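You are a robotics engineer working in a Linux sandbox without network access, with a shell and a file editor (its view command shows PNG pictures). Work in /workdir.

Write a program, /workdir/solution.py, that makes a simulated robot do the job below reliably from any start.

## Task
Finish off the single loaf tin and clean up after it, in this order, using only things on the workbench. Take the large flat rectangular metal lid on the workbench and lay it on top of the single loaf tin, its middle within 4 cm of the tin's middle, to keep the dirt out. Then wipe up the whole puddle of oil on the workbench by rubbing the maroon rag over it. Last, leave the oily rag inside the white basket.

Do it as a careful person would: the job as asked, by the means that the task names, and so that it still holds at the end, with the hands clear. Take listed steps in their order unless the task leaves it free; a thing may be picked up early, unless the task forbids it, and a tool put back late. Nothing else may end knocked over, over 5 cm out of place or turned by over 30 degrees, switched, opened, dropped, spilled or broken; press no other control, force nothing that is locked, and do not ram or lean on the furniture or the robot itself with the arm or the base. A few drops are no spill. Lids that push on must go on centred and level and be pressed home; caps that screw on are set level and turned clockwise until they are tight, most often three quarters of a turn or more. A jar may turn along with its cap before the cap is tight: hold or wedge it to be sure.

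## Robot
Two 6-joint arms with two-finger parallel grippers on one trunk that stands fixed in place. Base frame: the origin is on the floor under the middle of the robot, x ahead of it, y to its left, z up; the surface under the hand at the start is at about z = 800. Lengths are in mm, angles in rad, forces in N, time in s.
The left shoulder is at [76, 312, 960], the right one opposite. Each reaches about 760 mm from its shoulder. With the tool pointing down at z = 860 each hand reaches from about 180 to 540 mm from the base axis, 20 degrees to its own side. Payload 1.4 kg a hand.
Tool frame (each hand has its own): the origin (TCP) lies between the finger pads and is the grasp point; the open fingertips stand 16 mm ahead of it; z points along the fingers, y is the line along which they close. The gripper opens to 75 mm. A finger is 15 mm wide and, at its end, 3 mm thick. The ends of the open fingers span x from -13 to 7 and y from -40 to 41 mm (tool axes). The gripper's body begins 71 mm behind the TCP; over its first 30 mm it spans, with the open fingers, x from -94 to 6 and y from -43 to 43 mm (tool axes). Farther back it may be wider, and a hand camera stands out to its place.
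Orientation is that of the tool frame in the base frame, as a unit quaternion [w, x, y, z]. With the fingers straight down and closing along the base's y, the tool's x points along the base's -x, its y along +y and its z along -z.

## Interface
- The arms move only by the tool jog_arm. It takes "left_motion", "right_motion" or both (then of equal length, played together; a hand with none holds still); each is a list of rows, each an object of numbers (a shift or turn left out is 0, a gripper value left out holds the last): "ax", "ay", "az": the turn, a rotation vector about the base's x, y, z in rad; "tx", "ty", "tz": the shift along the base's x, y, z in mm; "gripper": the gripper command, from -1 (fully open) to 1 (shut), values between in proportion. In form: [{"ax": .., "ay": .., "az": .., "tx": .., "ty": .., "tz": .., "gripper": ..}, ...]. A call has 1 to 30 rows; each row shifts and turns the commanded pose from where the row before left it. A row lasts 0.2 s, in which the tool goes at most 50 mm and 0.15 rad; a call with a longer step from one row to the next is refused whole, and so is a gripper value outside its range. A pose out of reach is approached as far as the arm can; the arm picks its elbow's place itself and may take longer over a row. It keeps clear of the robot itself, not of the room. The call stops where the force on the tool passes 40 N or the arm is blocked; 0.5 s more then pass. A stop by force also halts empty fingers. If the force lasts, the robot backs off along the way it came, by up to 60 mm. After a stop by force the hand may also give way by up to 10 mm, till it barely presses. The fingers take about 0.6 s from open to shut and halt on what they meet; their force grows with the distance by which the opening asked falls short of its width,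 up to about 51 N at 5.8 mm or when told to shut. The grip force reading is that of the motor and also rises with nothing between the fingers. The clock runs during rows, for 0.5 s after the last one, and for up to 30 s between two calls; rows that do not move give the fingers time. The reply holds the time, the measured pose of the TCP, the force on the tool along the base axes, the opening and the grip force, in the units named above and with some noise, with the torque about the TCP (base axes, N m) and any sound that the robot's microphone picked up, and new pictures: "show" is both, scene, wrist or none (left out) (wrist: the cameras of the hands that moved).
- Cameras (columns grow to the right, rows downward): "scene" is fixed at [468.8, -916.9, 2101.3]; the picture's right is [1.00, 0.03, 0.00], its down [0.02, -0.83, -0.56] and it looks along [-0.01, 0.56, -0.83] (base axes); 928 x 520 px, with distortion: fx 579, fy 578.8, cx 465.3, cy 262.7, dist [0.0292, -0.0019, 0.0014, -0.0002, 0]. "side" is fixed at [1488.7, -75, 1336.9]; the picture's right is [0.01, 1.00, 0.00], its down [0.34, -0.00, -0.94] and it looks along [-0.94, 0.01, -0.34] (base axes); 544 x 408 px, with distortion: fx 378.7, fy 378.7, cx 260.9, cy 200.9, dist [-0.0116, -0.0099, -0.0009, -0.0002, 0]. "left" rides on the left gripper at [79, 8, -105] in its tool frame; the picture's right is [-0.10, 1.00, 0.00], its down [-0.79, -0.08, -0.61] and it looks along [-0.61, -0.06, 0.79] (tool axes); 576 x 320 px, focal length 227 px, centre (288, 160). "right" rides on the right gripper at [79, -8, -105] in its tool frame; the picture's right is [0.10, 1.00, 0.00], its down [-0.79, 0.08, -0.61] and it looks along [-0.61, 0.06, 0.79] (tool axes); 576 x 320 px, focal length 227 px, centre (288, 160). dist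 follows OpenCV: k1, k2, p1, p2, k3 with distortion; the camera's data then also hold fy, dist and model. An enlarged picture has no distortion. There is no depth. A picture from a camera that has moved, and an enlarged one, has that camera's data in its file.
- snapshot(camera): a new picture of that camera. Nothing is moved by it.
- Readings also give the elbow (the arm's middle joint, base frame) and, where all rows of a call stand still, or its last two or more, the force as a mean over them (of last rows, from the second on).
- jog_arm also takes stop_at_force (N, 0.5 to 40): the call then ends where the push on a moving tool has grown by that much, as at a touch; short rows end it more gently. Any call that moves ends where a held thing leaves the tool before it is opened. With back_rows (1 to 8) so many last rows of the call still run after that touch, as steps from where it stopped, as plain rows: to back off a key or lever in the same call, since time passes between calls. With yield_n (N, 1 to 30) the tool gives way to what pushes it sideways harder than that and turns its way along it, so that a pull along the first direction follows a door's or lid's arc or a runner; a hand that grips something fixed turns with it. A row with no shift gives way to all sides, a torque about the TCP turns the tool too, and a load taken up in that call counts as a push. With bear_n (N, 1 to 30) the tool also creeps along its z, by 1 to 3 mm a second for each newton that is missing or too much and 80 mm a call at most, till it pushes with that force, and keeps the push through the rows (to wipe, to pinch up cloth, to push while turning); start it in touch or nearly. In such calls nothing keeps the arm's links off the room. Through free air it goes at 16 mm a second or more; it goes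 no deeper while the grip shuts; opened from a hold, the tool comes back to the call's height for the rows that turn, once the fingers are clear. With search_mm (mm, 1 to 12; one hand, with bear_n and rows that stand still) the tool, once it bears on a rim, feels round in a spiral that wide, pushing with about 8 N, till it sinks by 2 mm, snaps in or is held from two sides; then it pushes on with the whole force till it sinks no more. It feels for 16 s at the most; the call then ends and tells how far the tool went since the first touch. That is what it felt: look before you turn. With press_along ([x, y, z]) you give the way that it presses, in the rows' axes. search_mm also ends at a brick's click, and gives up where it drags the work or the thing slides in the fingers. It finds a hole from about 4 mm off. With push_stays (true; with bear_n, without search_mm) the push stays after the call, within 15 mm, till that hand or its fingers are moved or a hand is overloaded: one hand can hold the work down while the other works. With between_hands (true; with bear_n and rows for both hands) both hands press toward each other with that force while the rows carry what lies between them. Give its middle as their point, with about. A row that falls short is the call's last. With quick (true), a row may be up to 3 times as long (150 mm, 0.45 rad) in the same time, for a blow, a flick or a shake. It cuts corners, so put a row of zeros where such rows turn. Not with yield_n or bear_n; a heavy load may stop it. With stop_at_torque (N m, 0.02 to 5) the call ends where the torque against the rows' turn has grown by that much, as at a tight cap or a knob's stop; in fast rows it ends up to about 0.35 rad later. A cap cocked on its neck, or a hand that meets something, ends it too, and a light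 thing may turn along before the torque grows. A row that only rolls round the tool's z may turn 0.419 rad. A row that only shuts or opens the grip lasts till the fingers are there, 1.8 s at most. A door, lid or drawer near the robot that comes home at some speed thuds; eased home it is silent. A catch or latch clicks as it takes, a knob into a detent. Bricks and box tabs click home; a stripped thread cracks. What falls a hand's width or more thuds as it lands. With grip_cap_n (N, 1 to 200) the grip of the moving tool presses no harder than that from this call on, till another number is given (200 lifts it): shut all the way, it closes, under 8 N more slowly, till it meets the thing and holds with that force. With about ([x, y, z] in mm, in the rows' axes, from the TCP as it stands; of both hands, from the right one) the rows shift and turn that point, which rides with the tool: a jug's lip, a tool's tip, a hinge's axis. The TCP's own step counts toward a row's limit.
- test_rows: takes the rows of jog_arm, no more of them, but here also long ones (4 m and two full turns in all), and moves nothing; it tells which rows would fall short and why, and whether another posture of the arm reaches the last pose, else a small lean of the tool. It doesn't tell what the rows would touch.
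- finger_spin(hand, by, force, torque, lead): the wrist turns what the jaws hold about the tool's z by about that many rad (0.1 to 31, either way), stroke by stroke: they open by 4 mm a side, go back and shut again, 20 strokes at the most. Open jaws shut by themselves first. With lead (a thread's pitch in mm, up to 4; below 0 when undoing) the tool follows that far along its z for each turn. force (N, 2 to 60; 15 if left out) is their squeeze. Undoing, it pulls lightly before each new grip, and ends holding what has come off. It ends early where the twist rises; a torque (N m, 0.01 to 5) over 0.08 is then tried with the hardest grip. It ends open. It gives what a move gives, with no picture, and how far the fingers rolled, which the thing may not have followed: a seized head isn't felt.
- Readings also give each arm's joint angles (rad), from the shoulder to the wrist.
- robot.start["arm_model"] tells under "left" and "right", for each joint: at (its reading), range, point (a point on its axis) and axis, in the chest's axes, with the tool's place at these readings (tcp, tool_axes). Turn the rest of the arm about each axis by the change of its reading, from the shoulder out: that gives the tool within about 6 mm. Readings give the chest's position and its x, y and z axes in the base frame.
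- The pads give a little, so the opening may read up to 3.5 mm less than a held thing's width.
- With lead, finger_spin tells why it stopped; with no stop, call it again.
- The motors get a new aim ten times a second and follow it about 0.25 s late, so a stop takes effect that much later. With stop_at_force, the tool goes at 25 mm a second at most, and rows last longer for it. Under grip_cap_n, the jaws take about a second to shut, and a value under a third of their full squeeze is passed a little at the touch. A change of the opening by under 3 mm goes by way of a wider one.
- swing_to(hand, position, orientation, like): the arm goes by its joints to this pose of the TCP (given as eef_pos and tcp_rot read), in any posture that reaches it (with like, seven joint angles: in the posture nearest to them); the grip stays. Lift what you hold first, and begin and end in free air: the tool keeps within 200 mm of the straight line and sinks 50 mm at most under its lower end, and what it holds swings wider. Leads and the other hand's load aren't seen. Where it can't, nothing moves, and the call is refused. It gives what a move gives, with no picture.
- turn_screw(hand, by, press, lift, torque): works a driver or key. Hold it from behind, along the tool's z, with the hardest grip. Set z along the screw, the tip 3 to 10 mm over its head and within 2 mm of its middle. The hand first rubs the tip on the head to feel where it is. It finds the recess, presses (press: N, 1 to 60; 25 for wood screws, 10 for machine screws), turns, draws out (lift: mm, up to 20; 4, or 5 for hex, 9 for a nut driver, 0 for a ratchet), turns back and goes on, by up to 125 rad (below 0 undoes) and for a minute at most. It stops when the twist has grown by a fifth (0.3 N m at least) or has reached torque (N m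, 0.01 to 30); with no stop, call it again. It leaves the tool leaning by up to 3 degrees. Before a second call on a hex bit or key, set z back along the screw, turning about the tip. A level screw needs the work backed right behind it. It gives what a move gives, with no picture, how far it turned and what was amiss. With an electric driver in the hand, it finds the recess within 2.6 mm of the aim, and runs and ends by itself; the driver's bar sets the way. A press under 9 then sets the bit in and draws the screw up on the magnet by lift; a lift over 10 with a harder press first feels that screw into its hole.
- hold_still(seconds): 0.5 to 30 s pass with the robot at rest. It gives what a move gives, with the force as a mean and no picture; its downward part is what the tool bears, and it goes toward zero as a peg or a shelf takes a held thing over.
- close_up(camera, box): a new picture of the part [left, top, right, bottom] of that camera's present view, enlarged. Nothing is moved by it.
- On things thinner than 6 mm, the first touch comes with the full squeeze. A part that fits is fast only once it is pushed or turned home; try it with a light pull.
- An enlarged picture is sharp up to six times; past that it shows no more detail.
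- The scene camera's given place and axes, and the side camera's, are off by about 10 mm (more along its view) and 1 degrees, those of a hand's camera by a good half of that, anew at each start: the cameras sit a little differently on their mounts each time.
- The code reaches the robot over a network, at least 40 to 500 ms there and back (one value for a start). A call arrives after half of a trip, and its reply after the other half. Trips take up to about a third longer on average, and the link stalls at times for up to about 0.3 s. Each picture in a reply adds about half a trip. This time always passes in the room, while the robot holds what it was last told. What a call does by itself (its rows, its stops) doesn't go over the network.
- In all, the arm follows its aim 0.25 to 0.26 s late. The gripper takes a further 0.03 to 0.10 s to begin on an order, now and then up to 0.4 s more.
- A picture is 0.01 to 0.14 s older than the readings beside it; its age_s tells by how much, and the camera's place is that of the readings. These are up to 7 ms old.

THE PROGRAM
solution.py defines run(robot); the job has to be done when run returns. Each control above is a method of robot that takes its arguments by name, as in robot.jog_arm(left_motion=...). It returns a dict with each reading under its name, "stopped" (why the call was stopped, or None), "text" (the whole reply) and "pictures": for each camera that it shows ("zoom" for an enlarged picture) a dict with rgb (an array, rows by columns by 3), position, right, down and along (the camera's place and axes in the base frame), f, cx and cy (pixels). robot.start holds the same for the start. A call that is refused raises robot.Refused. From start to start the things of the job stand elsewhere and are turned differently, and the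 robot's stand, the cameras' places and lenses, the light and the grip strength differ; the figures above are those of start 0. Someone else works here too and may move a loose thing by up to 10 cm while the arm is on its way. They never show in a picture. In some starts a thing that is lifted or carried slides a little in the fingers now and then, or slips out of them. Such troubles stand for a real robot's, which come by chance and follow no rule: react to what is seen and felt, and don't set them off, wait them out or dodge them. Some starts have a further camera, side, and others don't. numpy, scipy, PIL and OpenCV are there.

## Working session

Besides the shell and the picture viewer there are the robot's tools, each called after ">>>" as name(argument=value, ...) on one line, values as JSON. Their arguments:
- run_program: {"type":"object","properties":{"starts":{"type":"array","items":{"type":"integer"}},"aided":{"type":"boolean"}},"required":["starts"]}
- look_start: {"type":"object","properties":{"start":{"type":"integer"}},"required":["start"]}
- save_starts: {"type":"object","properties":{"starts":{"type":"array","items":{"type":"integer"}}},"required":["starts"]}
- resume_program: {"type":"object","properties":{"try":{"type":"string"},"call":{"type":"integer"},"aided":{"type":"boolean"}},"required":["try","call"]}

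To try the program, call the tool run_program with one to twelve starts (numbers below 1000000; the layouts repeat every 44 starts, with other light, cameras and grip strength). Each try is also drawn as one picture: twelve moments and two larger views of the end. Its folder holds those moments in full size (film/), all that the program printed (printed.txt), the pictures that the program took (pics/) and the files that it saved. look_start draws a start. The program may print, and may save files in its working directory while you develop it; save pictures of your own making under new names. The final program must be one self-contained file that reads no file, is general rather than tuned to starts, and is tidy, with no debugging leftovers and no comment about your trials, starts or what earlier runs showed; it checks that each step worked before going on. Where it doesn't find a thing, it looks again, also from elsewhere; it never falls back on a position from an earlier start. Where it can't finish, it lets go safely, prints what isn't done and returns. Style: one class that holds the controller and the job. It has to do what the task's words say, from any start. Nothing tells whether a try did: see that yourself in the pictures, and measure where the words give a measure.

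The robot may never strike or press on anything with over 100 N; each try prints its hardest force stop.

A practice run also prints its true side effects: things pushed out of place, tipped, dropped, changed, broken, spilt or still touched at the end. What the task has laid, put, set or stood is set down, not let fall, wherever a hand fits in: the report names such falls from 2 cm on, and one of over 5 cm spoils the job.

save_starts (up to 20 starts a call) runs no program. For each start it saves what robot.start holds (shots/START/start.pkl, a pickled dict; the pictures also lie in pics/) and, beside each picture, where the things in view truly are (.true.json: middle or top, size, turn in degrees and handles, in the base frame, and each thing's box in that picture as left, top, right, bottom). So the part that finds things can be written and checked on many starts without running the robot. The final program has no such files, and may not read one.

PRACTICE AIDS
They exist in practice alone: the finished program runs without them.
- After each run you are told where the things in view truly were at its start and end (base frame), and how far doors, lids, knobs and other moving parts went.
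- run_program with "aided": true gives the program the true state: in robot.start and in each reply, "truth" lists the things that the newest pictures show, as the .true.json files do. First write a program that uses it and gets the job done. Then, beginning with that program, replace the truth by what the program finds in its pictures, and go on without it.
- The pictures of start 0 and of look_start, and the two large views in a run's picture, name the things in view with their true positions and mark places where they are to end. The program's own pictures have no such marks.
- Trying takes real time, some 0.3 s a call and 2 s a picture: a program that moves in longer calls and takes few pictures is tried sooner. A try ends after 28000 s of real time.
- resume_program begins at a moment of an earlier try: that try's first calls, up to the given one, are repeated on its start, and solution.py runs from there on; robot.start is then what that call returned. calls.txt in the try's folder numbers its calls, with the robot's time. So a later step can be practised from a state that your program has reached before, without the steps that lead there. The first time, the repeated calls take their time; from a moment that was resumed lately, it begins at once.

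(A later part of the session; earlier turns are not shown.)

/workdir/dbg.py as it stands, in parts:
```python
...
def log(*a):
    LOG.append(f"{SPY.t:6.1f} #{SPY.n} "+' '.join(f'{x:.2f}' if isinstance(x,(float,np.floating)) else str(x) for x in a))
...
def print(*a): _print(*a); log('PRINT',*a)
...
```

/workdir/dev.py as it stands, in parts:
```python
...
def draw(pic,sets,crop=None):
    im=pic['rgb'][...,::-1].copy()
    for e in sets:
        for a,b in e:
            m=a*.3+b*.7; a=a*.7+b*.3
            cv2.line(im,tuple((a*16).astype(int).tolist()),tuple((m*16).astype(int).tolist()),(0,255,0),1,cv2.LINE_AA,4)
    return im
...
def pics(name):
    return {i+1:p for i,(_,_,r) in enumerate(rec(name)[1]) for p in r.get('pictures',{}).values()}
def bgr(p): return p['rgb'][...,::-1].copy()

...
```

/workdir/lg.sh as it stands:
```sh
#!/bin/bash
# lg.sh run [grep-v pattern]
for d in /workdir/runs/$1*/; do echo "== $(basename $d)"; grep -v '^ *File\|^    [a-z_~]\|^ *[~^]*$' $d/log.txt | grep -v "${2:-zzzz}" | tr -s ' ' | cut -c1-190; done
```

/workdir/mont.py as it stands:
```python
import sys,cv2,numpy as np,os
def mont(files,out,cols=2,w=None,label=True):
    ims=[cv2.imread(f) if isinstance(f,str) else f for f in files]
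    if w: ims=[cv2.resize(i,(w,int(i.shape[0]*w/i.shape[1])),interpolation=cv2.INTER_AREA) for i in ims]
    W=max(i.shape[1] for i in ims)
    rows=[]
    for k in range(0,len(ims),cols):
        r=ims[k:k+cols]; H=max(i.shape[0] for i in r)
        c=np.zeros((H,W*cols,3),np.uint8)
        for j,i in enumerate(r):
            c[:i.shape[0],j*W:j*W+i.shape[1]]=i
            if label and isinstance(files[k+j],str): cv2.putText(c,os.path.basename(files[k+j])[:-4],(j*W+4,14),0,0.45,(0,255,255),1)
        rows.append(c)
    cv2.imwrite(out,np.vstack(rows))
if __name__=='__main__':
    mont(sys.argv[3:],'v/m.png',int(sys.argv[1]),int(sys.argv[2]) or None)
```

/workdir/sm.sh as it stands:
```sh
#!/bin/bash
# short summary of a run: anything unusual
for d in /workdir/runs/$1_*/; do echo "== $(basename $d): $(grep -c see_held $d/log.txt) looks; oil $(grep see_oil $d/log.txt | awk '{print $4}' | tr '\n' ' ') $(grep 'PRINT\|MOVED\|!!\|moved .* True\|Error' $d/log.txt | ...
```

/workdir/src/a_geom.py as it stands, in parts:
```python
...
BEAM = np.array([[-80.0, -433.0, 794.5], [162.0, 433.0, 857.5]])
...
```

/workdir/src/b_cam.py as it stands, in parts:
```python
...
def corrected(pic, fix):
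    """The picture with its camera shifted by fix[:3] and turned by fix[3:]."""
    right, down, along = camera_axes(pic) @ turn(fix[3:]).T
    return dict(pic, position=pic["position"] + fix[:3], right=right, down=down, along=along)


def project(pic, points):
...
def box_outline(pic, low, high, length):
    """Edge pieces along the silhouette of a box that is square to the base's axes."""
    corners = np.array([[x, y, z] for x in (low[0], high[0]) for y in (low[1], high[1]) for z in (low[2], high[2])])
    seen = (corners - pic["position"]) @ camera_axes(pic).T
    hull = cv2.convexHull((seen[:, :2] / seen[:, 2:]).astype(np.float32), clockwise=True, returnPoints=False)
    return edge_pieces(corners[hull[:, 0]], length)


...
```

>>> run_program(starts=[4457,8902,13349,17796,66243,114689,163137,211582,259996,484441,884886], aided=true)

```text
start 4457: the program ran to its end; ended at 199 s after 129 calls; force stops 0; side effects: none; picture: runs/020_start4457/film.png
truly, at the start (base frame, mm): large tin lid middle [650.0, 316.0, 885.0], turned 0.0 degrees; large loaf tin middle [664.0, -153.0, 855.0], turned 91.0 degrees; maroon rag middle [713.0, 50.0, 808.0], its own corners [[589.0, 147.0, 800.0], [606.0, -78.0, 803.0], [818.0, 2.0, 800.0], [824.0, 164.0, 802.0]], 77% lying open; white basket middle [659.0, -445.0, 850.0], turned 172.0 degrees; 21 cm round tin middle [650.0, 320.0, 840.0], turned -90.0 degrees
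truly, at the end (base frame, mm): large tin lid middle [657.0, -152.0, 907.0], turned -89.0 degrees; large loaf tin middle [664.0, -153.0, 855.0], turned 91.0 degrees; maroon rag middle [660.0, -448.0, 823.0], its own corners [[728.0, -375.0, 805.0], [669.0, -407.0, 805.0], [678.0, -469.0, 804.0], [676.0, -527.0, 810.0]], 23% lying open; white basket middle [659.0, -445.0, 850.0], turned 172.0 degrees
truly, parts that move: spray bottle trigger turns from 0 (shut) to 20 (open) degrees: -0 at the start, -0 to -0 on the way, -0 at the end; kitchen scale tare button slides from 0 (shut) to 2 (open) mm: -0 at the start, -0 to -0 on the way, -0 at the end
Done: the lid is on the loaf tin, the oil is wiped up, and the rag is in the basket.

start 8902: the program ran to its end; ended at 193 s after 135 calls; force stops 0; side effects: none; picture: runs/020_start8902/film.png
truly, at the start (base frame, mm): large tin lid middle [650.0, 416.0, 885.0], turned 0.0 degrees; large loaf tin middle [709.0, -70.0, 855.0], turned -90.0 degrees; maroon rag middle [713.0, 150.0, 808.0], its own corners [[589.0, 247.0, 800.0], [606.0, 22.0, 803.0], [818.0, 102.0, 800.0], [824.0, 264.0, 802.0]], 77% lying open; white basket middle [627.0, -348.0, 850.0], turned 92.0 degrees; 21 cm round tin middle [650.0, 420.0, 840.0], turned -90.0 degrees
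truly, at the end (base frame, mm): large tin lid middle [703.0, -71.0, 907.0], turned -90.0 degrees; large loaf tin middle [709.0, -71.0, 855.0], turned -90.0 degrees; maroon rag middle [609.0, -329.0, 829.0], its own corners [[577.0, -284.0, 804.0], [593.0, -354.0, 804.0], [598.0, -384.0, 804.0], [660.0, -313.0, 804.0]], 19% lying open; white basket middle [627.0, -348.0, 850.0], turned 92.0 degrees
truly, parts that move: spray bottle trigger turns from 0 (shut) to 20 (open) degrees: -0 at the start, -0 to -0 on the way, -0 at the end; kitchen scale tare button slides from 0 (shut) to 2 (open) mm: -0 at the start, -0 to -0 on the way, -0 at the end
Done: the lid is on the loaf tin, the oil is wiped up, and the rag is in the basket.

start 13349: the program ran to its end; ended at 236 s after 127 calls; force stops 0; side effects: none; picture: runs/020_start13349/film.png
truly, at the start (base frame, mm): large tin lid middle [600.0, 366.0, 885.0], turned 0.0 degrees; large loaf tin middle [624.0, -120.0, 855.0], turned -90.0 degrees; maroon rag middle [663.0, 100.0, 808.0], its own corners [[539.0, 197.0, 800.0], [556.0, -28.0, 803.0], [768.0, 52.0, 800.0], [774.0, 214.0, 802.0]], 77% lying open; white basket middle [615.0, -389.0, 850.0], turned -85.0 degrees; 21 cm round tin middle [600.0, 370.0, 840.0], turned -90.0 degrees; striped drying cloth middle [400.0, 951.0, 801.0], its own corners [[280.0, 1083.0, 801.0], [266.0, 835.0, 803.0], [520.0, 821.0, 801.0], [531.0, 1070.0, 803.0]], 97% lying open
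truly, at the end (base frame, mm): large tin lid middle [618.0, -119.0, 907.0], turned -90.0 degrees; large loaf tin middle [624.0, -120.0, 855.0], turned -90.0 degrees; maroon rag middle [614.0, -371.0, 826.0], its own corners [[609.0, -356.0, 804.0], [582.0, -349.0, 804.0], [620.0, -400.0, 804.0], [659.0, -370.0, 804.0]], 21% lying open; white basket middle [615.0, -389.0, 850.0], turned -85.0 degrees
truly, parts that move: spray bottle trigger turns from 0 (shut) to 20 (open) degrees: -0 at the start, -0 to -0 on the way, -0 at the end; kitchen scale tare button slides from 0 (shut) to 2 (open) mm: -0 at the start, -0 to -0 on the way, -0 at the end
Done: the lid is on the loaf tin, the oil is wiped up, and the rag is in the basket.

start 17796: the program ran to its end; ended at 221 s after 127 calls; force stops 0; side effects: none; picture: runs/020_start17796/film.png
truly, at the start (base frame, mm): large tin lid middle [600.0, 366.0, 885.0], turned 0.0 degrees; large loaf tin middle [562.0, -120.0, 855.0], turned -90.0 degrees; maroon rag middle [663.0, 100.0, 808.0], its own corners [[539.0, 197.0, 800.0], [556.0, -28.0, 803.0], [768.0, 52.0, 800.0], [774.0, 214.0, 802.0]], 77% lying open; white basket middle [503.0, -386.0, 850.0], turned 176.0 degrees; 21 cm round tin middle [600.0, 370.0, 840.0], turned -90.0 degrees; striped drying cloth middle [400.0, 951.0, 801.0], its own corners [[280.0, 1083.0, 801.0], [266.0, 835.0, 803.0], [520.0, 821.0, 801.0], [531.0, 1070.0, 803.0]], 97% lying open
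truly, at the end (base frame, mm): large tin lid middle [555.0, -119.0, 907.0], turned -90.0 degrees; large loaf tin middle [562.0, -120.0, 855.0], turned -90.0 degrees; maroon rag middle [510.0, -390.0, 825.0], its own corners [[508.0, -388.0, 812.0], [464.0, -371.0, 804.0], [476.0, -458.0, 804.0], [515.0, -403.0, 815.0]], 24% lying open; white basket middle [503.0, -386.0, 850.0], turned 176.0 degrees
truly, parts that move: spray bottle trigger turns from 0 (shut) to 20 (open) degrees: -0 at the start, -0 to -0 on the way, -0 at the end; kitchen scale tare button slides from 0 (shut) to 2 (open) mm: -0 at the start, -0 to -0 on the way, -0 at the end
Done: the lid is on the loaf tin, the oil is wiped up, and the rag is in the basket.

start 66243: the program ran to its end; ended at 201 s after 127 calls; force stops 0; side effects: none; picture: runs/020_start66243/film.png
truly, at the start (base frame, mm): large tin lid middle [650.0, 366.0, 885.0], turned 0.0 degrees; large loaf tin middle [672.0, -120.0, 855.0], turned -90.0 degrees; maroon rag middle [713.0, 100.0, 808.0], its own corners [[589.0, 197.0, 800.0], [606.0, -28.0, 803.0], [818.0, 52.0, 800.0], [824.0, 214.0, 802.0]], 77% lying open; white basket middle [658.0, -414.0, 850.0], turned 173.0 degrees; 21 cm round tin middle [650.0, 370.0, 840.0], turned -90.0 degrees; striped drying cloth middle [450.0, 951.0, 801.0], its own corners [[330.0, 1083.0, 801.0], [316.0, 835.0, 803.0], [570.0, 821.0, 801.0], [581.0, 1070.0, 803.0]], 97% lying open
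truly, at the end (base frame, mm): large tin lid middle [665.0, -119.0, 907.0], turned -90.0 degrees; large loaf tin middle [672.0, -120.0, 855.0], turned -90.0 degrees; maroon rag middle [669.0, -404.0, 830.0], its own corners [[726.0, -401.0, 804.0], [682.0, -377.0, 804.0], [645.0, -405.0, 806.0], [687.0, -401.0, 804.0]], 15% lying open; white basket middle [658.0, -414.0, 850.0], turned 173.0 degrees
truly, parts that move: spray bottle trigger turns from 0 (shut) to 20 (open) degrees: -0 at the start, -0 to -0 on the way, -0 at the end; kitchen scale tare button slides from 0 (shut) to 2 (open) mm: -0 at the start, -0 to -0 on the way, -0 at the end
Done: the lid is on the loaf tin, the oil is wiped up, and the rag is in the basket.

start 114689: the program ran to its end; ended at 148 s after 178 calls; force stops 0; side effects: none; picture: runs/020_start114689/film.png
truly, at the start (base frame, mm): large tin lid middle [600.0, 366.0, 885.0], turned 0.0 degrees; large loaf tin middle [635.0, -109.0, 855.0], turned 87.0 degrees; maroon rag middle [663.0, 100.0, 808.0], its own corners [[539.0, 197.0, 800.0], [556.0, -28.0, 803.0], [768.0, 52.0, 800.0], [774.0, 214.0, 802.0]], 77% lying open; white basket middle [523.0, -398.0, 850.0], turned -82.0 degrees; 21 cm round tin middle [600.0, 370.0, 840.0], turned -90.0 degrees; striped drying cloth middle [400.0, 951.0, 801.0], its own corners [[280.0, 1083.0, 801.0], [266.0, 835.0, 803.0], [520.0, 821.0, 801.0], [531.0, 1070.0, 803.0]], 97% lying open
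truly, at the end (base frame, mm): large tin lid middle [526.0, -107.0, 913.0], turned -91.0 degrees; large loaf tin middle [635.0, -109.0, 855.0], turned 87.0 degrees; maroon rag middle [663.0, 100.0, 808.0], its own corners [[539.0, 197.0, 800.0], [556.0, -28.0, 803.0], [768.0, 52.0, 800.0], [774.0, 214.0, 802.0]], 77% lying open; white basket middle [523.0, -398.0, 850.0], turned -82.0 degrees
truly, parts that move: spray bottle trigger turns from 0 (shut) to 20 (open) degrees: -0 at the start, -0 to -0 on the way, -0 at the end
cover_tin: the lid came along with the fingers
cover_tin: the lid came along with the fingers
cover_tin: the lid does not lie on the tin
cover_tin: the left hand's camera does not show the lid
cover_tin: the left arm stopped: left hand out of reach, approached as far as the arm can
cover_tin: the left arm stopped: left hand out of reach, approached as far as the arm can
let_go: the left arm stopped: left hand out of reach, approached as far as the arm can
let_go: the left arm stopped: left hand out of reach, approached as far as the arm can
let_go: the left arm stopped: left hand out of reach, approached as far as the arm can
Not done: laying the lid on the loaf tin; wiping up the oil; leaving the rag in the basket; seeing that everything still holds

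start 163137: the program ran to its end; ended at 199 s after 127 calls; force stops 0; side effects: none; picture: runs/020_start163137/film.png
truly, at the start (base frame, mm): large tin lid middle [650.0, 366.0, 885.0], turned 0.0 degrees; large loaf tin middle [682.0, -145.0, 855.0], turned 88.0 degrees; maroon rag middle [713.0, 100.0, 808.0], its own corners [[589.0, 197.0, 800.0], [606.0, -28.0, 803.0], [818.0, 52.0, 800.0], [824.0, 214.0, 802.0]], 77% lying open; white basket middle [649.0, -404.0, 850.0], turned -3.0 degrees; 21 cm round tin middle [650.0, 370.0, 840.0], turned -90.0 degrees; striped drying cloth middle [450.0, 951.0, 801.0], its own corners [[330.0, 1083.0, 801.0], [316.0, 835.0, 803.0], [570.0, 821.0, 801.0], [581.0, 1070.0, 803.0]], 97% lying open
truly, at the end (base frame, mm): large tin lid middle [676.0, -144.0, 907.0], turned -92.0 degrees; large loaf tin middle [682.0, -145.0, 855.0], turned 88.0 degrees; maroon rag middle [648.0, -389.0, 826.0], its own corners [[616.0, -334.0, 808.0], [684.0, -371.0, 804.0], [661.0, -421.0, 804.0], [672.0, -358.0, 844.0]], 15% lying open; white basket middle [649.0, -404.0, 850.0], turned -3.0 degrees
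truly, parts that move: spray bottle trigger turns from 0 (shut) to 20 (open) degrees: -0 at the start, -0 to -0 on the way, -0 at the end; kitchen scale tare button slides from 0 (shut) to 2 (open) mm: -0 at the start, -0 to -0 on the way, -0 at the end
Done: the lid is on the loaf tin, the oil is wiped up, and the rag is in the basket.

start 211582: the program ran to its end; ended at 196 s after 127 calls; force stops 0; side effects: none; picture: runs/020_start211582/film.png
truly, at the start (base frame, mm): large tin lid middle [700.0, 366.0, 885.0], turned 0.0 degrees; large loaf tin middle [582.0, -120.0, 855.0], turned -90.0 degrees; maroon rag middle [763.0, 100.0, 808.0], its own corners [[639.0, 197.0, 800.0], [656.0, -28.0, 803.0], [868.0, 52.0, 800.0], [874.0, 214.0, 802.0]], 77% lying open; white basket middle [494.0, -365.0, 850.0], turned 180.0 degrees; 21 cm round tin middle [700.0, 370.0, 840.0], turned -90.0 degrees
truly, at the end (base frame, mm): large tin lid middle [575.0, -119.0, 907.0], turned -90.0 degrees; large loaf tin middle [582.0, -120.0, 855.0], turned -90.0 degrees; maroon rag middle [486.0, -357.0, 830.0], its own corners [[563.0, -324.0, 804.0], [515.0, -360.0, 806.0], [484.0, -401.0, 804.0], [539.0, -357.0, 804.0]], 16% lying open; white basket middle [494.0, -365.0, 850.0], turned 180.0 degrees
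truly, parts that move: spray bottle trigger turns from 0 (shut) to 20 (open) degrees: -0 at the start, -0 to -0 on the way, -0 at the end
Done: the lid is on the loaf tin, the oil is wiped up, and the rag is in the basket.

start 259996: the program ran to its end; ended at 240 s after 129 calls; force stops 0; side effects: none; picture: runs/020_start259996/film.png
truly, at the start (base frame, mm): large tin lid middle [650.0, 366.0, 885.0], turned 0.0 degrees; large loaf tin middle [597.0, -101.0, 855.0], turned 89.0 degrees; maroon rag middle [713.0, 100.0, 808.0], its own corners [[589.0, 197.0, 800.0], [606.0, -28.0, 803.0], [818.0, 52.0, 800.0], [824.0, 214.0, 802.0]], 77% lying open; white basket middle [475.0, -409.0, 850.0], turned -96.0 degrees; 21 cm round tin middle [650.0, 370.0, 840.0], turned -90.0 degrees; striped drying cloth middle [450.0, 951.0, 801.0], its own corners [[330.0, 1083.0, 801.0], [316.0, 835.0, 803.0], [570.0, 821.0, 801.0], [581.0, 1070.0, 803.0]], 97% lying open
truly, at the end (base frame, mm): large tin lid middle [590.0, -100.0, 907.0], turned -91.0 degrees; large loaf tin middle [596.0, -101.0, 855.0], turned 89.0 degrees; maroon rag middle [473.0, -410.0, 827.0], its own corners [[453.0, -338.0, 806.0], [411.0, -391.0, 809.0], [449.0, -449.0, 804.0], [458.0, -430.0, 812.0]], 16% lying open; white basket middle [475.0, -409.0, 850.0], turned -96.0 degrees
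truly, parts that move: spray bottle trigger turns from 0 (shut) to 20 (open) degrees: -0 at the start, -0 to -0 on the way, -0 at the end; kitchen scale tare button slides from 0 (shut) to 2 (open) mm: -0 at the start, -0 to -0 on the way, -0 at the end
Done: the lid is on the loaf tin, the oil is wiped up, and the rag is in the basket.

start 484441: the program ran to its end; ended at 194 s after 129 calls; force stops 0; side effects: none; picture: runs/020_start484441/film.png
truly, at the start (base frame, mm): large tin lid middle [700.0, 366.0, 885.0], turned 0.0 degrees; large loaf tin middle [676.0, -99.0, 855.0], turned -90.0 degrees; maroon rag middle [763.0, 100.0, 808.0], its own corners [[639.0, 197.0, 800.0], [656.0, -28.0, 803.0], [868.0, 52.0, 800.0], [874.0, 214.0, 802.0]], 77% lying open; white basket middle [573.0, -393.0, 850.0], turned 2.0 degrees; 21 cm round tin middle [700.0, 370.0, 840.0], turned -90.0 degrees
truly, at the end (base frame, mm): large tin lid middle [669.0, -98.0, 907.0], turned -90.0 degrees; large loaf tin middle [675.0, -99.0, 855.0], turned -90.0 degrees; maroon rag middle [577.0, -388.0, 828.0], its own corners [[620.0, -387.0, 841.0], [617.0, -340.0, 830.0], [606.0, -412.0, 804.0], [620.0, -412.0, 816.0]], 17% lying open; white basket middle [573.0, -393.0, 850.0], turned 2.0 degrees
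truly, parts that move: spray bottle trigger turns from 0 (shut) to 20 (open) degrees: -0 at the start, -0 to -0 on the way, -0 at the end
Done: the lid is on the loaf tin, the oil is wiped up, and the rag is in the basket.

start 884886: the program ran to its end; ended at 197 s after 123 calls; force stops 0; side effects: none; picture: runs/020_start884886/film.png
truly, at the start (base frame, mm): large tin lid middle [550.0, 366.0, 885.0], turned 0.0 degrees; large loaf tin middle [547.0, -120.0, 855.0], turned -90.0 degrees; maroon rag middle [613.0, 100.0, 808.0], its own corners [[489.0, 197.0, 800.0], [506.0, -28.0, 803.0], [718.0, 52.0, 800.0], [724.0, 214.0, 802.0]], 77% lying open; white basket middle [480.0, -397.0, 850.0], turned -5.0 degrees; 21 cm round tin middle [550.0, 370.0, 840.0], turned -90.0 degrees; striped drying cloth middle [350.0, 951.0, 801.0], its own corners [[230.0, 1083.0, 801.0], [216.0, 835.0, 803.0], [470.0, 821.0, 801.0], [481.0, 1070.0, 803.0]], 97% lying open; kitchen scale tare button middle [804.0, -425.0, 819.0], slid to -0.0 (shut 0.0, open 2.0)
truly, at the end (base frame, mm): large tin lid middle [540.0, -119.0, 907.0], turned -90.0 degrees; large loaf tin middle [547.0, -120.0, 855.0], turned -90.0 degrees; maroon rag middle [485.0, -403.0, 825.0], its own corners [[478.0, -380.0, 821.0], [470.0, -389.0, 804.0], [428.0, -415.0, 825.0], [495.0, -414.0, 810.0]], 19% lying open; white basket middle [480.0, -397.0, 850.0], turned -5.0 degrees
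truly, parts that move: kitchen scale tare button slides from 0 (shut) to 2 (open) mm: -0 at the start, -0 to -0 on the way, -0 at the end; spray bottle trigger turns from 0 (shut) to 20 (open) degrees: -0 at the start, -0 to -0 on the way, -0 at the end
Done: the lid is on the loaf tin, the oil is wiped up, and the rag is in the basket.
```

```bash
cd /workdir && ./sm.sh 020; ./lg.sh 020_start114689
```

```text
== 020_start114689: 24 looks; oil   34.0 #42 seems_moved tin True
 57.0 #64 MOVED large tin lid [603.0, -117.0, 937.0] -> [543.0, -115.0, 933.0] yaw -93.00 -93.00 tilt 6
 61.2 #66 PRINT cover_tin: the lid came along with the fingers
 83.5 #93 MOVED large tin lid [600.0, -124.0, 926.0] -> [558.0, -120.0, 919.0] yaw -91.00 -91.00 tilt 9
 86.0 #94 MOVED large tin lid [558.0, -120.0, 919.0] -> [561.0, -119.0, 932.0] yaw -91.00 -91.00 tilt 13
 87.8 #95 PRINT cover_tin: the lid came along with the fingers
== 020_start13349: 7 looks; oil 0 0   64.8 #55 MOVED large tin lid [620.0, -120.0, 917.0] -> [618.0, -119.0, 907.0] yaw -90.00 -90.00 tilt 0
== 020_start163137: 7 looks; oil 0 0  
== 020_start17796: 7 looks; oil 0 0   58.9 #56 MOVED large tin lid [556.0, -119.0, 917.0] -> [555.0, -119.0, 907.0] yaw -90.00 -90.00 tilt 0
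== 020_start211582: 7 looks; oil 0 0   46.9 #55 MOVED large tin lid [578.0, -118.0, 917.0] -> [575.0, -119.0, 907.0] yaw -90.00 -90.00 tilt 0
== 020_start259996: 7 looks; oil 0 0   66.5 #55 MOVED large tin lid [592.0, -99.0, 918.0] -> [590.0, -100.0, 907.0] yaw -91.00 -91.00 tilt 0
 80.8 #67 seems_moved basket True
== 020_start4457: 7 looks; oil 0 0  
== 020_start484441: 7 looks; oil 0 0  
== 020_start66243: 7 looks; oil 0 0  
== 020_start884886: 7 looks; oil 0 0   48.8 #55 MOVED large tin lid [541.0, -119.0, 917.0] -> [540.0, -119.0, 907.0] yaw -90.00 -90.00 tilt 0
== 020_start8902: 9 looks; oil 0 0  
== 020_start114689
 8.7 #12 true_camera scene [-71.5 3. -2.7 0.4 -0.6 1. ] [ 69 100 100 100] lid [-66.8 -0.7] basket [-67.2 -0.5] tin [-67.2 -0.7]
 8.7 #16 true_camera side [-0.8 -3.6 0.2 0.6 0. -0.1] [80 14 36 60]
 8.7 #18 locate lid [533.1 365.2 890. ] [90.2 0. 0. ] err [-66.9 -0.8 0. ] [100 41]
 8.7 #19 seems_moved lid False
 8.7 #20 seems_moved tin False
 16.6 #22 seems_moved lid False
 16.6 #23 true_arm [ 1.4 -0. 3.1 -0.9 -0.3 -1.1] [-6.6 0.7 -1.1] [72] [-4.2 -0.5 5. ]
 18.6 #25 seems_moved lid False
 19.9 #27 seems_moved lid False
 26.7 #33 see_held_lid [-48.8 311.9 50.1] [-68.3 647.3 53.2] roll 5.68 tcp [-153.5 -7.2 -5.1] [100 3 0 8] err [-62. 5.8 -6.3]
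 30.0 #36 see_held_lid [-104.6 155.2 49.8] [ 81.5 434.9 48.6] roll 1.88 tcp [-151.8 -2.6 7.5] [100 80 100] err [-46.1 27.8 -24.8]
 30.0 #37 seems_moved tin False
 34.0 #40 see_held_lid [-207.5 -28.7 71.7] [128.1 -28.1 54.9] roll 1.98 tcp [-119. 27.1 0. ] [ 92 66 100 58] err [-41.6 12.6 -24.7]
 34.0 #42 seems_moved tin True
 39.7 #45 see_held_lid [-138.8 295.3 59.6] [-57.3 620.7 79.7] roll 3.22 tcp [-95.4 -5.2 11.4] [76 75 0 75] err [-71.7 -34.4 -30.3]
 39.7 #47 locate tin [ 568. -109.7 910. ] [-3.2 -0. -0. ] err [-67. -0.7 0. ] [100]
 45.2 #50 see_held_lid [-168. -34.5 89. ] [167.9 -28.8 86.2] roll -0.31 tcp [-95.1 32.2 -19. ] [100 60 75 58] err [-68.8 -0.3 1.6]
 48.2 #53 see_held_lid [-153.3 -2.6 23.1] [182.6 -7.5 27.3] roll 1.80 tcp [-100.1 28.6 -7.9] [100 34 100 52] err [-62.7 4.4 -7.8]
 49.5 #56 see_held_lid [-136.3 7.5 6.6] [198.6 10.9 -19.5] roll 1.85 tcp [-122.3 21.4 5.9] [92 46 91 23] err [-40.4 12.7 -25.5]
 51.3 #59 see_held_lid [-149.6 1.1 20.8] [184.1 9.7 -17.8] roll 0.60 tcp [-126.9 22.2 3.2] [ 92 60 100 23] err [-37.5 12.7 -26.5]
 53.9 #62 see_held_lid [-165.5 -3. 26.5] [169.3 -8. -1.1] roll -0.65 tcp [-122.4 24.9 2.8] [ 88 60 100 17] err [-38.4 12.7 -26.3]
 57.0 #64 MOVED large tin lid [603.0, -117.0, 937.0] -> [543.0, -115.0, 933.0] yaw -93.00 -93.00 tilt 6
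 61.2 #66 PRINT cover_tin: the lid came along with the fingers
 61.2 #68 see_held_lid [-233.2 -1.1 30.9] [ 99.4 9.1 -15.4] roll 1.93 tcp [-129. 24. 4.8] [ 92 60 100 23] err [-41.6 13. -25.2]
 62.7 #71 see_held_lid [-170.9 -5. 89. ] [164.9 -6.7 101.5] roll -2.34 tcp [-164.2 32.8 -15. ] [ 75 100 83 100] err [-4.4 -1.4 -1.8]
 62.7 #72 seems_moved tin False
 64.2 #75 see_held_lid [-164.3 -10.2 74.8] [171.5 -5.4 65.6] roll -1.02 tcp [-164.8 40.8 -24.3] [ 65 92 83 100] err [-1.9 -5.7 4.2]
 64.2 #76 seems_moved tin False
 66.6 #79 see_held_lid [-139.4 -14.1 54.1] [195.1 -6.8 23.8] roll 0.52 tcp [-174.8 55.6 -48. ] [77 92 75 82] err [ 10.2 -19.7 20.9]
 68.6 #82 see_held_lid [-147.5 13.2 19.8] [188.3 1.6 18. ] roll 5.62 tcp [-178.4 36.5 -22.6] [75 92 83 23] err [ 8.8 -9.5 2.9]
 70.7 #85 see_held_lid [-156.5 3.3 22.3] [179.4 4.1 18. ] roll 2.14 tcp [-175.6 36.9 -25. ] [ 71 96 100 94] err [ 3.6 -8.7 6.2]
 74.2 #88 see_held_lid [-148.6 -19. 55. ] [184.9 -3.2 17. ] roll -2.62 tcp [-172.8 58.1 -49.7] [61 88 75 82] err [ 7.4 -17.8 20. ]
 78.1 #91 see_held_lid [-207.1 49.9 -12.7] [127.2 18.4 -23.5] roll 5.38 tcp [-127.1 10.4 27.2] [77 55 83 52] err [-42. 22.6 -40.1]
 83.5 #93 MOVED large tin lid [600.0, -124.0, 926.0] -> [558.0, -120.0, 919.0] yaw -91.00 -91.00 tilt 9
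 86.0 #94 MOVED large tin lid [558.0, -120.0, 919.0] -> [561.0, -119.0, 932.0] yaw -91.00 -91.00 tilt 13
 87.8 #95 PRINT cover_tin: the lid came along with the fingers
 87.8 #97 see_held_lid [-229.1 1.8 27.8] [103.4 6.4 -20.2] roll -2.75 tcp [-138.4 8.5 7.7] [ 59 81 100 0] err [-55.6 16.9 -23.2]
 89.6 #100 see_held_lid [-174.5 -6.1 54.2] [157.3 -4.6 1.2] roll 0.66 tcp [-167.3 18. -2.9] [60 86 91 23] err [-22.9 8.4 -16.3]
 89.6 #102 seems_moved tin False
 91.4 #105 see_held_lid [-144.9 -13.1 83.5] [191. -12.6 75.7] roll -5.92 tcp [-189.8 32.3 -21.6] [ 70 96 83 100] err [-0.7 -4.8 2.6]
 91.4 #106 seems_moved tin False
 94.0 #109 see_held_lid [-145.2 -3.8 40.6] [190.7 -2.2 35. ] roll -1.00 tcp [-189.6 33.6 -24.8] [ 66 96 83 100] err [-1.5 -7. 4.8]
 95.3 #112 see_held_lid [-138. -1.3 31. ] [197.9 -5. 27. ] roll -0.42 tcp [-198.7 34.7 -27.1] [64 96 75 94] err [ 6.7 -10.5 9. ]
 97.1 #115 see_held_lid [-143.1 2.6 28.3] [192.8 2.1 18. ] roll -0.53 tcp [-200.1 33.8 -27.4] [64 96 83 94] err [ 6.9 -10.8 9.1]
 100.0 #118 see_held_lid [-153.2 10.3 22.5] [182.2 4.9 4.4] roll 0.49 tcp [-195.4 21. -13.2] [ 0 96 100 76] err [ 2.9 1. -5.6]
 103.7 #120 MOVED large tin lid [559.0, -108.0, 918.0] -> [526.0, -107.0, 913.0] yaw -92.00 -91.00 tilt 4
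 116.2 #133 lid_is_on False lid [ 461.3 -103.2 909.8] [-1.7 2.5 3.5] err [-64.7 3.8 -8.2] [ 50 100]
 116.2 #133 PRINT cover_tin: the lid does not lie on the tin
 116.2 #141 lid_is_on False lid [ 461.4 -103.2 909.7] [-1.7 2.5 3.5] err [-64.6 3.8 -8.3] [ 50 100]
 116.2 #142 seems_moved lid False
 116.2 #144 seems_moved tin True
 116.2 #149 locate tin [ 636.2 -113.9 910. ] [-3.5 -0. -0. ] err [ 1.2 -4.9 0. ] [92]
 126.6 #151 seems_moved lid False
 126.6 #152 PRINT cover_tin: the left hand's camera does not show the lid
 132.7 #161 lid_is_on False lid [ 461.5 -103.1 909.6] [-1.7 2.5 3.5] err [-64.5 3.9 -8.4] [ 47 100]
 132.7 #162 seems_moved lid False
 132.7 #163 seems_moved tin True
 132.7 #168 locate tin [ 636.3 -113.6 910. ] [-3.7 -0. -0. ] err [ 1.3 -4.6 0. ] [85]
 141.5 #170 seems_moved lid False
 141.5 #171 true_arm [ 1.1 -0.4 3. -1.6 -2.5 -0.2] [-3.6 5.4 -1. ] [73] [-4.2 -0.5 5. ]
 143.5 #173 seems_moved lid False
 145.0 #174 !! None {'left hand out of reach, approached as far as the arm can': "row 4 (row 4: the arm would meet the robot's body; short by 6.0 mm and 0.0 rad)"}
 145.0 #174 PRINT cover_tin: the left arm stopped: left hand out of reach, approached as far as the arm can
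 145.8 #175 !! None {'left hand out of reach, approached as far as the arm can': "row 1 (row 1: the arm would meet the robot's body; short by 6.0 mm and 0.0 rad)"}
 145.8 #175 PRINT cover_tin: the left arm stopped: left hand out of reach, approached as far as the arm can
 146.6 #176 !! None {'left hand out of reach, approached as far as the arm can': "row 1 (row 1: the arm would meet the robot's body; short by 14.0 mm and 0.0 rad)"}
 146.6 #176 PRINT let_go: the left arm stopped: left hand out of reach, approached as far as the arm can
 147.3 #177 !! None {'left hand out of reach, approached as far as the arm can': "row 1 (row 1: the arm would meet the robot's body; short by 13.0 mm and 0.0 rad)"}
 147.3 #177 PRINT let_go: the left arm stopped: left hand out of reach, approached as far as the arm can
 148.1 #178 !! None {'left hand out of reach, approached as far as the arm can': "row 1 (row 1: the arm would meet the robot's body; short by 9.0 mm and 0.0 rad)"}
 148.1 #178 PRINT let_go: the left arm stopped: left hand out of reach, approached as far as the arm can
 148.1 #178 PRINT Not done: laying the lid on the loaf tin; wiping up the oil; leaving the rag in the basket; seeing that everything still holds
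```

View /workdir/runs/020_start114689/film.png

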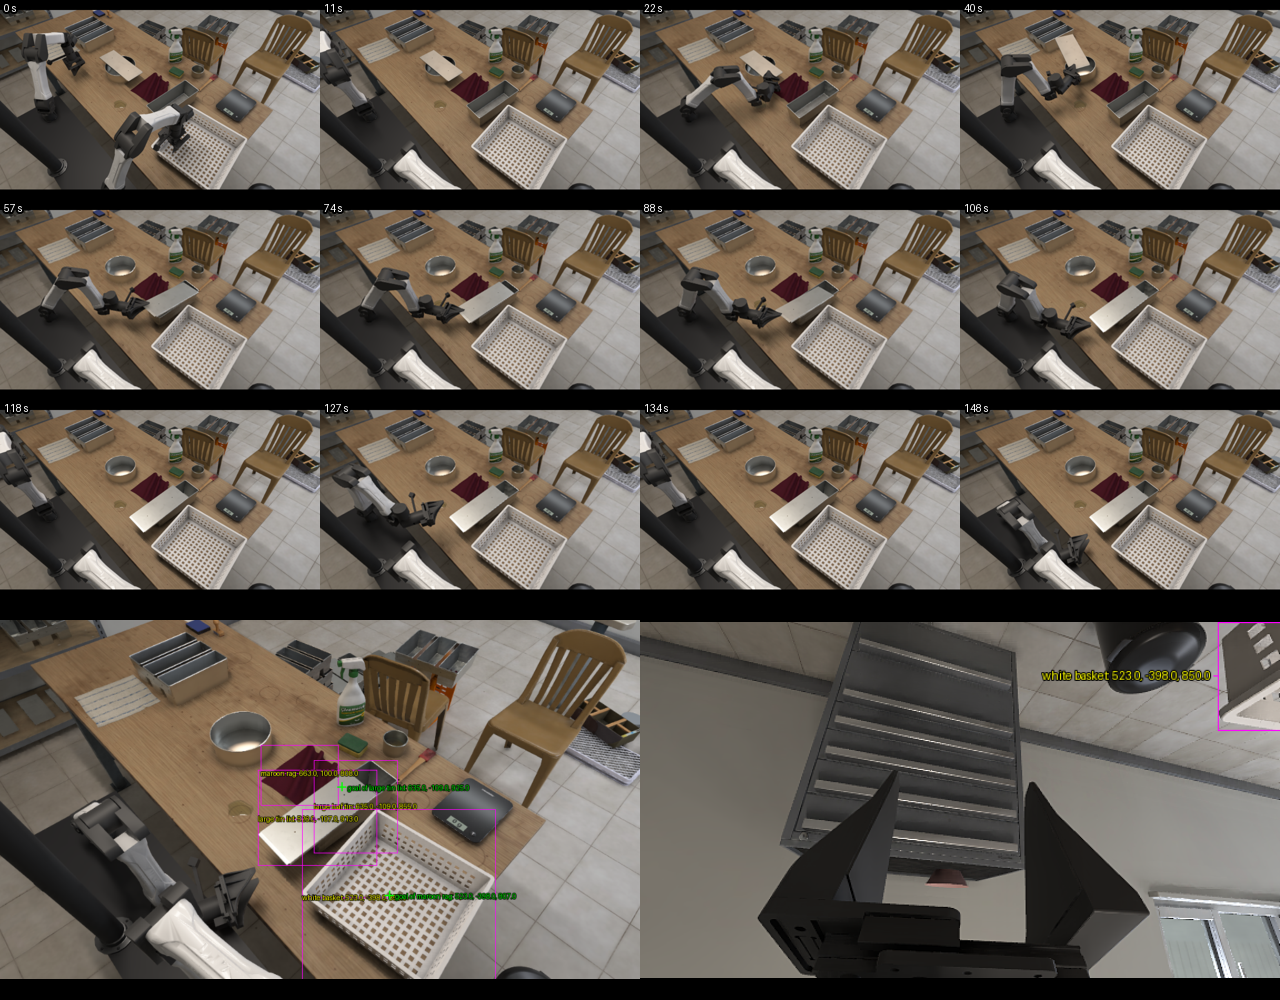

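```bash
cd /workdir && cat dev.py; cat sp.py; ls shots | tr '\n' ' '; ls runs | tr '\n' ' '
```

```text
import glob,pickle,json,numpy as np,cv2
for f in sorted(glob.glob('/workdir/src/[a-d]_*.py')): exec(open(f).read())
from mont import mont
np.set_printoptions(precision=1,suppress=True,linewidth=200)
def tpose(T,name):
    t=T[name]; c=np.array(t['centre'],float); c[2]=t['foot_top_z'][1]
    return c,turn(np.radians(t['yaw']+(0 if 'basket' in name else 90))*UP)
def draw(pic,sets,crop=None):
    im=pic['rgb'][...,::-1].copy()
    for e in sets:
        for a,b in e:
            m=a*.3+b*.7; a=a*.7+b*.3
            cv2.line(im,tuple((a*16).astype(int).tolist()),tuple((m*16).astype(int).tolist()),(0,255,0),1,cv2.LINE_AA,4)
    return im
def woodof(pic):
    rgb,_,seen=top_view(pic,np.array([600,150,BENCH]),300,6)
    t=tint(rgb)[seen]; t=t[t[:,1]>=np.percentile(t[:,1],50)]
    return np.median(t,0)
def deg(x): return np.r_[x[:3],np.degrees(x[3:6])]
import os
def shot(n):
    T={}
    for f in glob.glob(f'/workdir/shots/{n}/pics/*.true.json'):
        j=json.load(open(f))
        for t in (j if isinstance(j,list) else j.get('things',j)): T[t['name']]=t
    return pickle.load(open(f'/workdir/shots/{n}/start.pkl','rb')),T
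SHOTS=sorted(int(d) for d in os.listdir('/workdir/shots'))
NAME={'lid':'large tin lid','tin':'large loaf tin','basket':'white basket'}
def jq(s): return {h:np.array(s[h+'_joint angles'])[[0,1,3,4,5,6]] for h in SIDE}
PARKQ={h:np.array([-1.4,-.2,1.8,1.0,1.571,0]) for h in SIDE}
def prep(pic,q,like=None):
    pic=hide_arms(pic,q); w,l=bench_colour(like or pic); return dict(pic,wood=w,light=l)
def rec(name):
    start,calls=pickle.load(open(f'/workdir/runs/{name}/rec.pkl','rb'))
    for _,_,r in calls:
        for p in r.get('pictures',{}).values(): p['rgb']=cv2.imdecode(p['rgb'],1)
    return start,calls
def pics(name):
    return {i+1:p for i,(_,_,r) in enumerate(rec(name)[1]) for p in r.get('pictures',{}).values()}
def bgr(p): return p['rgb'][...,::-1].copy()

def survey_sets():
    sets={}
    for n in [2,28,31,24,10,29]:
        s,C=rec(f'012_start{n}'); P=pics(f'012_start{n}'); sets[n]=({t['name']:t for t in s['truth']},P[5],dict(beam=P[6],lid=P[7],basket=P[8],tin=P[9]))
    for n in [0,1,3,5,7,8]:
        D=pickle.load(open(f'v/d{n}.pkl','rb')); sets[n]=(D['T'],D['scene'],dict(beam=D['zbeam'],lid=D['zlid'],basket=D['zbasket'],tin=D['ztin']))
    return sets
class Fake:
    def __init__(s,start): s.start=start

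def replay(name,hooks=None,old=True):
    """Replay a recorded run through its own (old) or the current solution.py; hooks(g) may patch things."""
    name=name.replace('s','_start') if '_' not in name else name
    class Replay:
        Refused=RuntimeError
        def __init__(s): s.start,s.calls=rec(name)
        def __getattr__(s,n):
            def call(**kw):
                if not s.calls or s.calls[0][0]!=n: raise SystemExit
                return s.calls.pop(0)[2]
            return call
    g={}; exec(compile(open(f'/workdir/runs/{name}/solution.py' if old else '/workdir/solution.py').read(),'sol','exec'),g)
    if hooks: hooks(g)
    os.chdir('/tmp')
    try: g['run'](Replay())
    except SystemExit: pass
    os.chdir('/workdir'); return g
# sp.py COLS WIDTH run:idx,idx ...
import sys
from dev import *
ims=[]
for a in sys.argv[3:]:
    name,idx=a.split(':'); name=name.replace('s','_start'); P=pics(name); K=list(P)
    for i in (K if idx=='all' else [int(x) for x in idx.split(',')]):
        i=K[i] if i<0 else i
        im=bgr(P[i]); w=int(sys.argv[2]); k=min(w/im.shape[1],0.75*w/im.shape[0]); im=cv2.resize(im,None,fx=k,fy=k,interpolation=cv2.INTER_AREA); cv2.putText(im,f'{name}:{i}',(3,13),0,.45,(0,255,255)); ims.append(im)
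mont(ims,'v/m.png',int(sys.argv[1]))
0 1 10 11 12 13 1323 134 14 16 17 18 2 20 21 22 23 24 25 26 27 28 29 3 30 31 32 4 44 440006 44005 4404 5 6 7 8 880007 89 9 003_start0 004_start0 005_start0 006_start0 007_start0 008_start0 009_start0 010_start0 010_start1 010_start3 010_start5 010_start7 010_start8 011_start2 011_start28 012_start10 012_start2 012_start24 012_start28 012_start29 012_start31 013_start0 013_start10 014_start0 014_start1 014_start2 015_start0 015_start1 015_start2 016_start10 016_start3 016_start4 016_start5 016_start6 016_start7 016_start8 016_start9 017_start11 017_start12 017_start16 017_start18 017_start21 017_start22 017_start24 017_start26 017_start27 017_start28 017_start31 017_start32 019_start12 019_start26 019_start27 019_start28 019_start31 019_start5 020_start114689 020_start13349 020_start163137 020_start17796 020_start211582 020_start259996 020_start4457 020_start484441 020_start66243 020_start884886 020_start8902 
```

```bash
cd /workdir && cat > t8.py <<'E'
from dev import *
P=pics('020_start114689')
b=P[8] if 0 else None
for i in range(3,13): 
    if i in P: print(i,P[i]['rgb'].shape)
b=P[9]
fix=np.r_[-71.5,3,-2.7,np.radians([0.4,-0.6,1.0])]
pieces=box_outline(b,*BEAM,40)
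a=draw(b,[project(corrected(b,fix),pieces)])
c=draw(b,[project(b,pieces)])
mont([a,c,bgr(P[5])],'v/m.png',2)
E
python3 t8.py
```

```text
5 (520, 928, 3)
6 (518, 928, 3)
7 (518, 928, 3)
8 (518, 928, 3)
9 (518, 928, 3)
10 (518, 928, 3)
11 (518, 928, 3)
12 (518, 928, 3)
```

View /workdir/v/m.png

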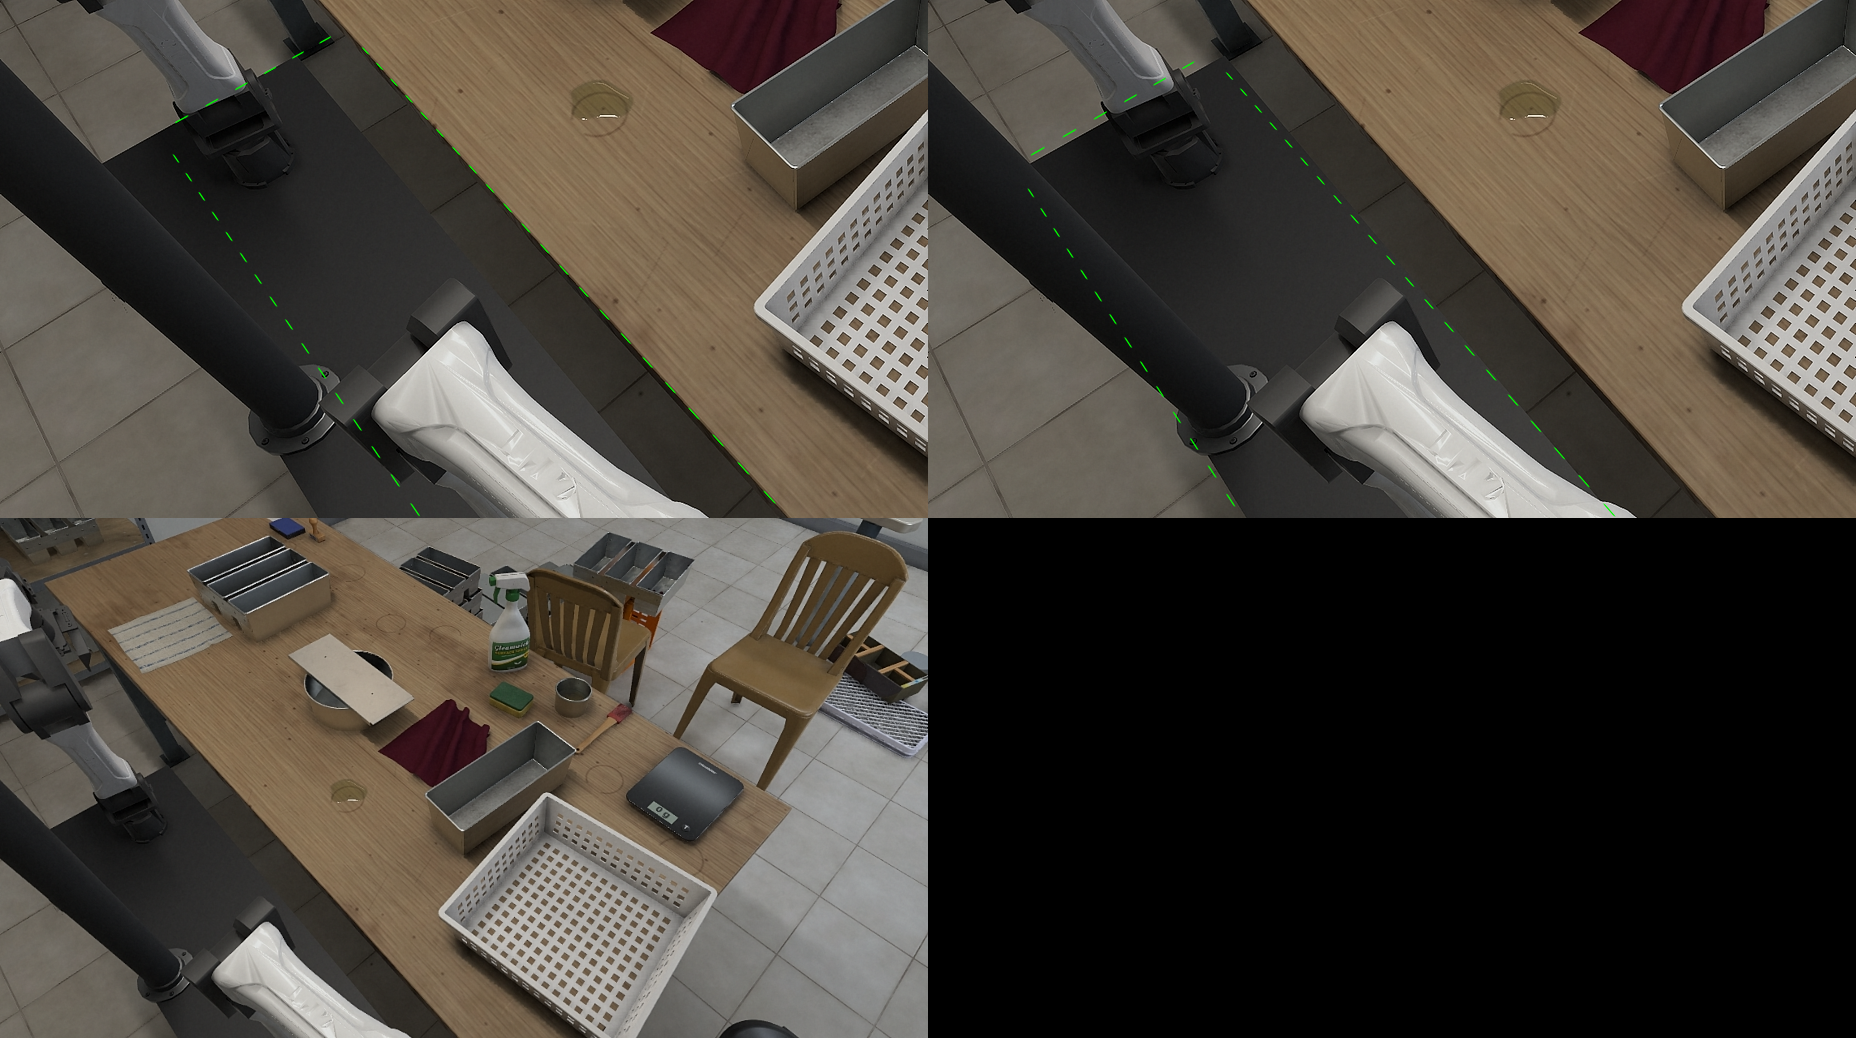

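```bash
cd /workdir && cat > t9.py <<'E'
import re,glob,numpy as np,pickle
np.set_printoptions(precision=1,suppress=True,linewidth=200)
for cam in ('scene','side'):
    E=[];seen=set()
    for d in sorted(glob.glob('runs/0[12]*_start*'))[::-1]:
        n=d.split('start')[1]
        if n in seen or d<'runs/014' or n=='114689': continue
        for l in open(d+'/log.txt'):
            if 'true_camera '+cam in l:
                v=[np.array(x.split(),float) for x in re.findall(r'\[([^\]]*)\]',l)]
                s=pickle.load(open(d+'/rec.pkl','rb'))[0]['pictures'][cam]
                A=np.array([s['right'],s['down'],s['along']])
                E.append(np.r_[A@v[0][:3],A@v[0][3:],v[1][0],v[1][1:].min(),int(n)]); seen.add(n); break
    E=np.array(E); print(cam,len(E),'rms',np.sqrt((E**2).mean(0))[:6],'max',abs(E).max(0)[:6]); print('beam share',np.sort(E[:,6])); print('things share',np.sort(E[:,7]))
E
python3 t9.py; grep -h true_arm runs/01[5-9]*/log.txt runs/020*/log.txt | sed 's/.*\] \[\([0-9]*\)\] \[.*/\1/' | sort -n | tr '\n' ' '
```

```text
scene 33 rms [ 5.9  7.2 10.6  0.6  0.4  0.6] max [13.3 15.6 21.6  1.2  0.8  1.7]
beam share [60. 67. 68. 70. 72. 74. 76. 78. 78. 79. 79. 80. 81. 82. 83. 83. 85. 86. 88. 90. 90. 90. 90. 90. 90. 90. 90. 92. 92. 92. 92. 95. 96.]
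things share [ 57.  90.  93.  94.  94.  96.  97.  98. 100. 100. 100. 100. 100. 100. 100. 100. 100. 100. 100. 100. 100. 100. 100. 100. 100. 100. 100. 100. 100. 100. 100. 100. 100.]
side 33 rms [9.1 3.6 6.6 0.4 0.4 0.4] max [44.9  7.5 16.7  0.7  1.6  0.8]
beam share [56. 58. 60. 60. 61. 65. 65. 66. 67. 68. 68. 71. 72. 72. 73. 77. 77. 78. 78. 78. 79. 79. 80. 80. 81. 83. 86. 86. 88. 88. 88. 89. 91.]
things share [ 70.  70.  73.  73.  74.  79.  82.  83.  83.  85.  85.  85.  85.  86.  86.  86.  86.  88.  90.  90.  91.  91.  93.  94.  94.  94.  94.  97.  97.  97.  97. 100. 100.]
0 0 0 0 26 26 33 33 72 73 84 86 94 95 95 95 100 100 100 100 100 100 100 100 100 100 100 100 100 100 100 100 100 100 100 100 100 100 100 100 100 100 100 100 100 100 100 100 
```

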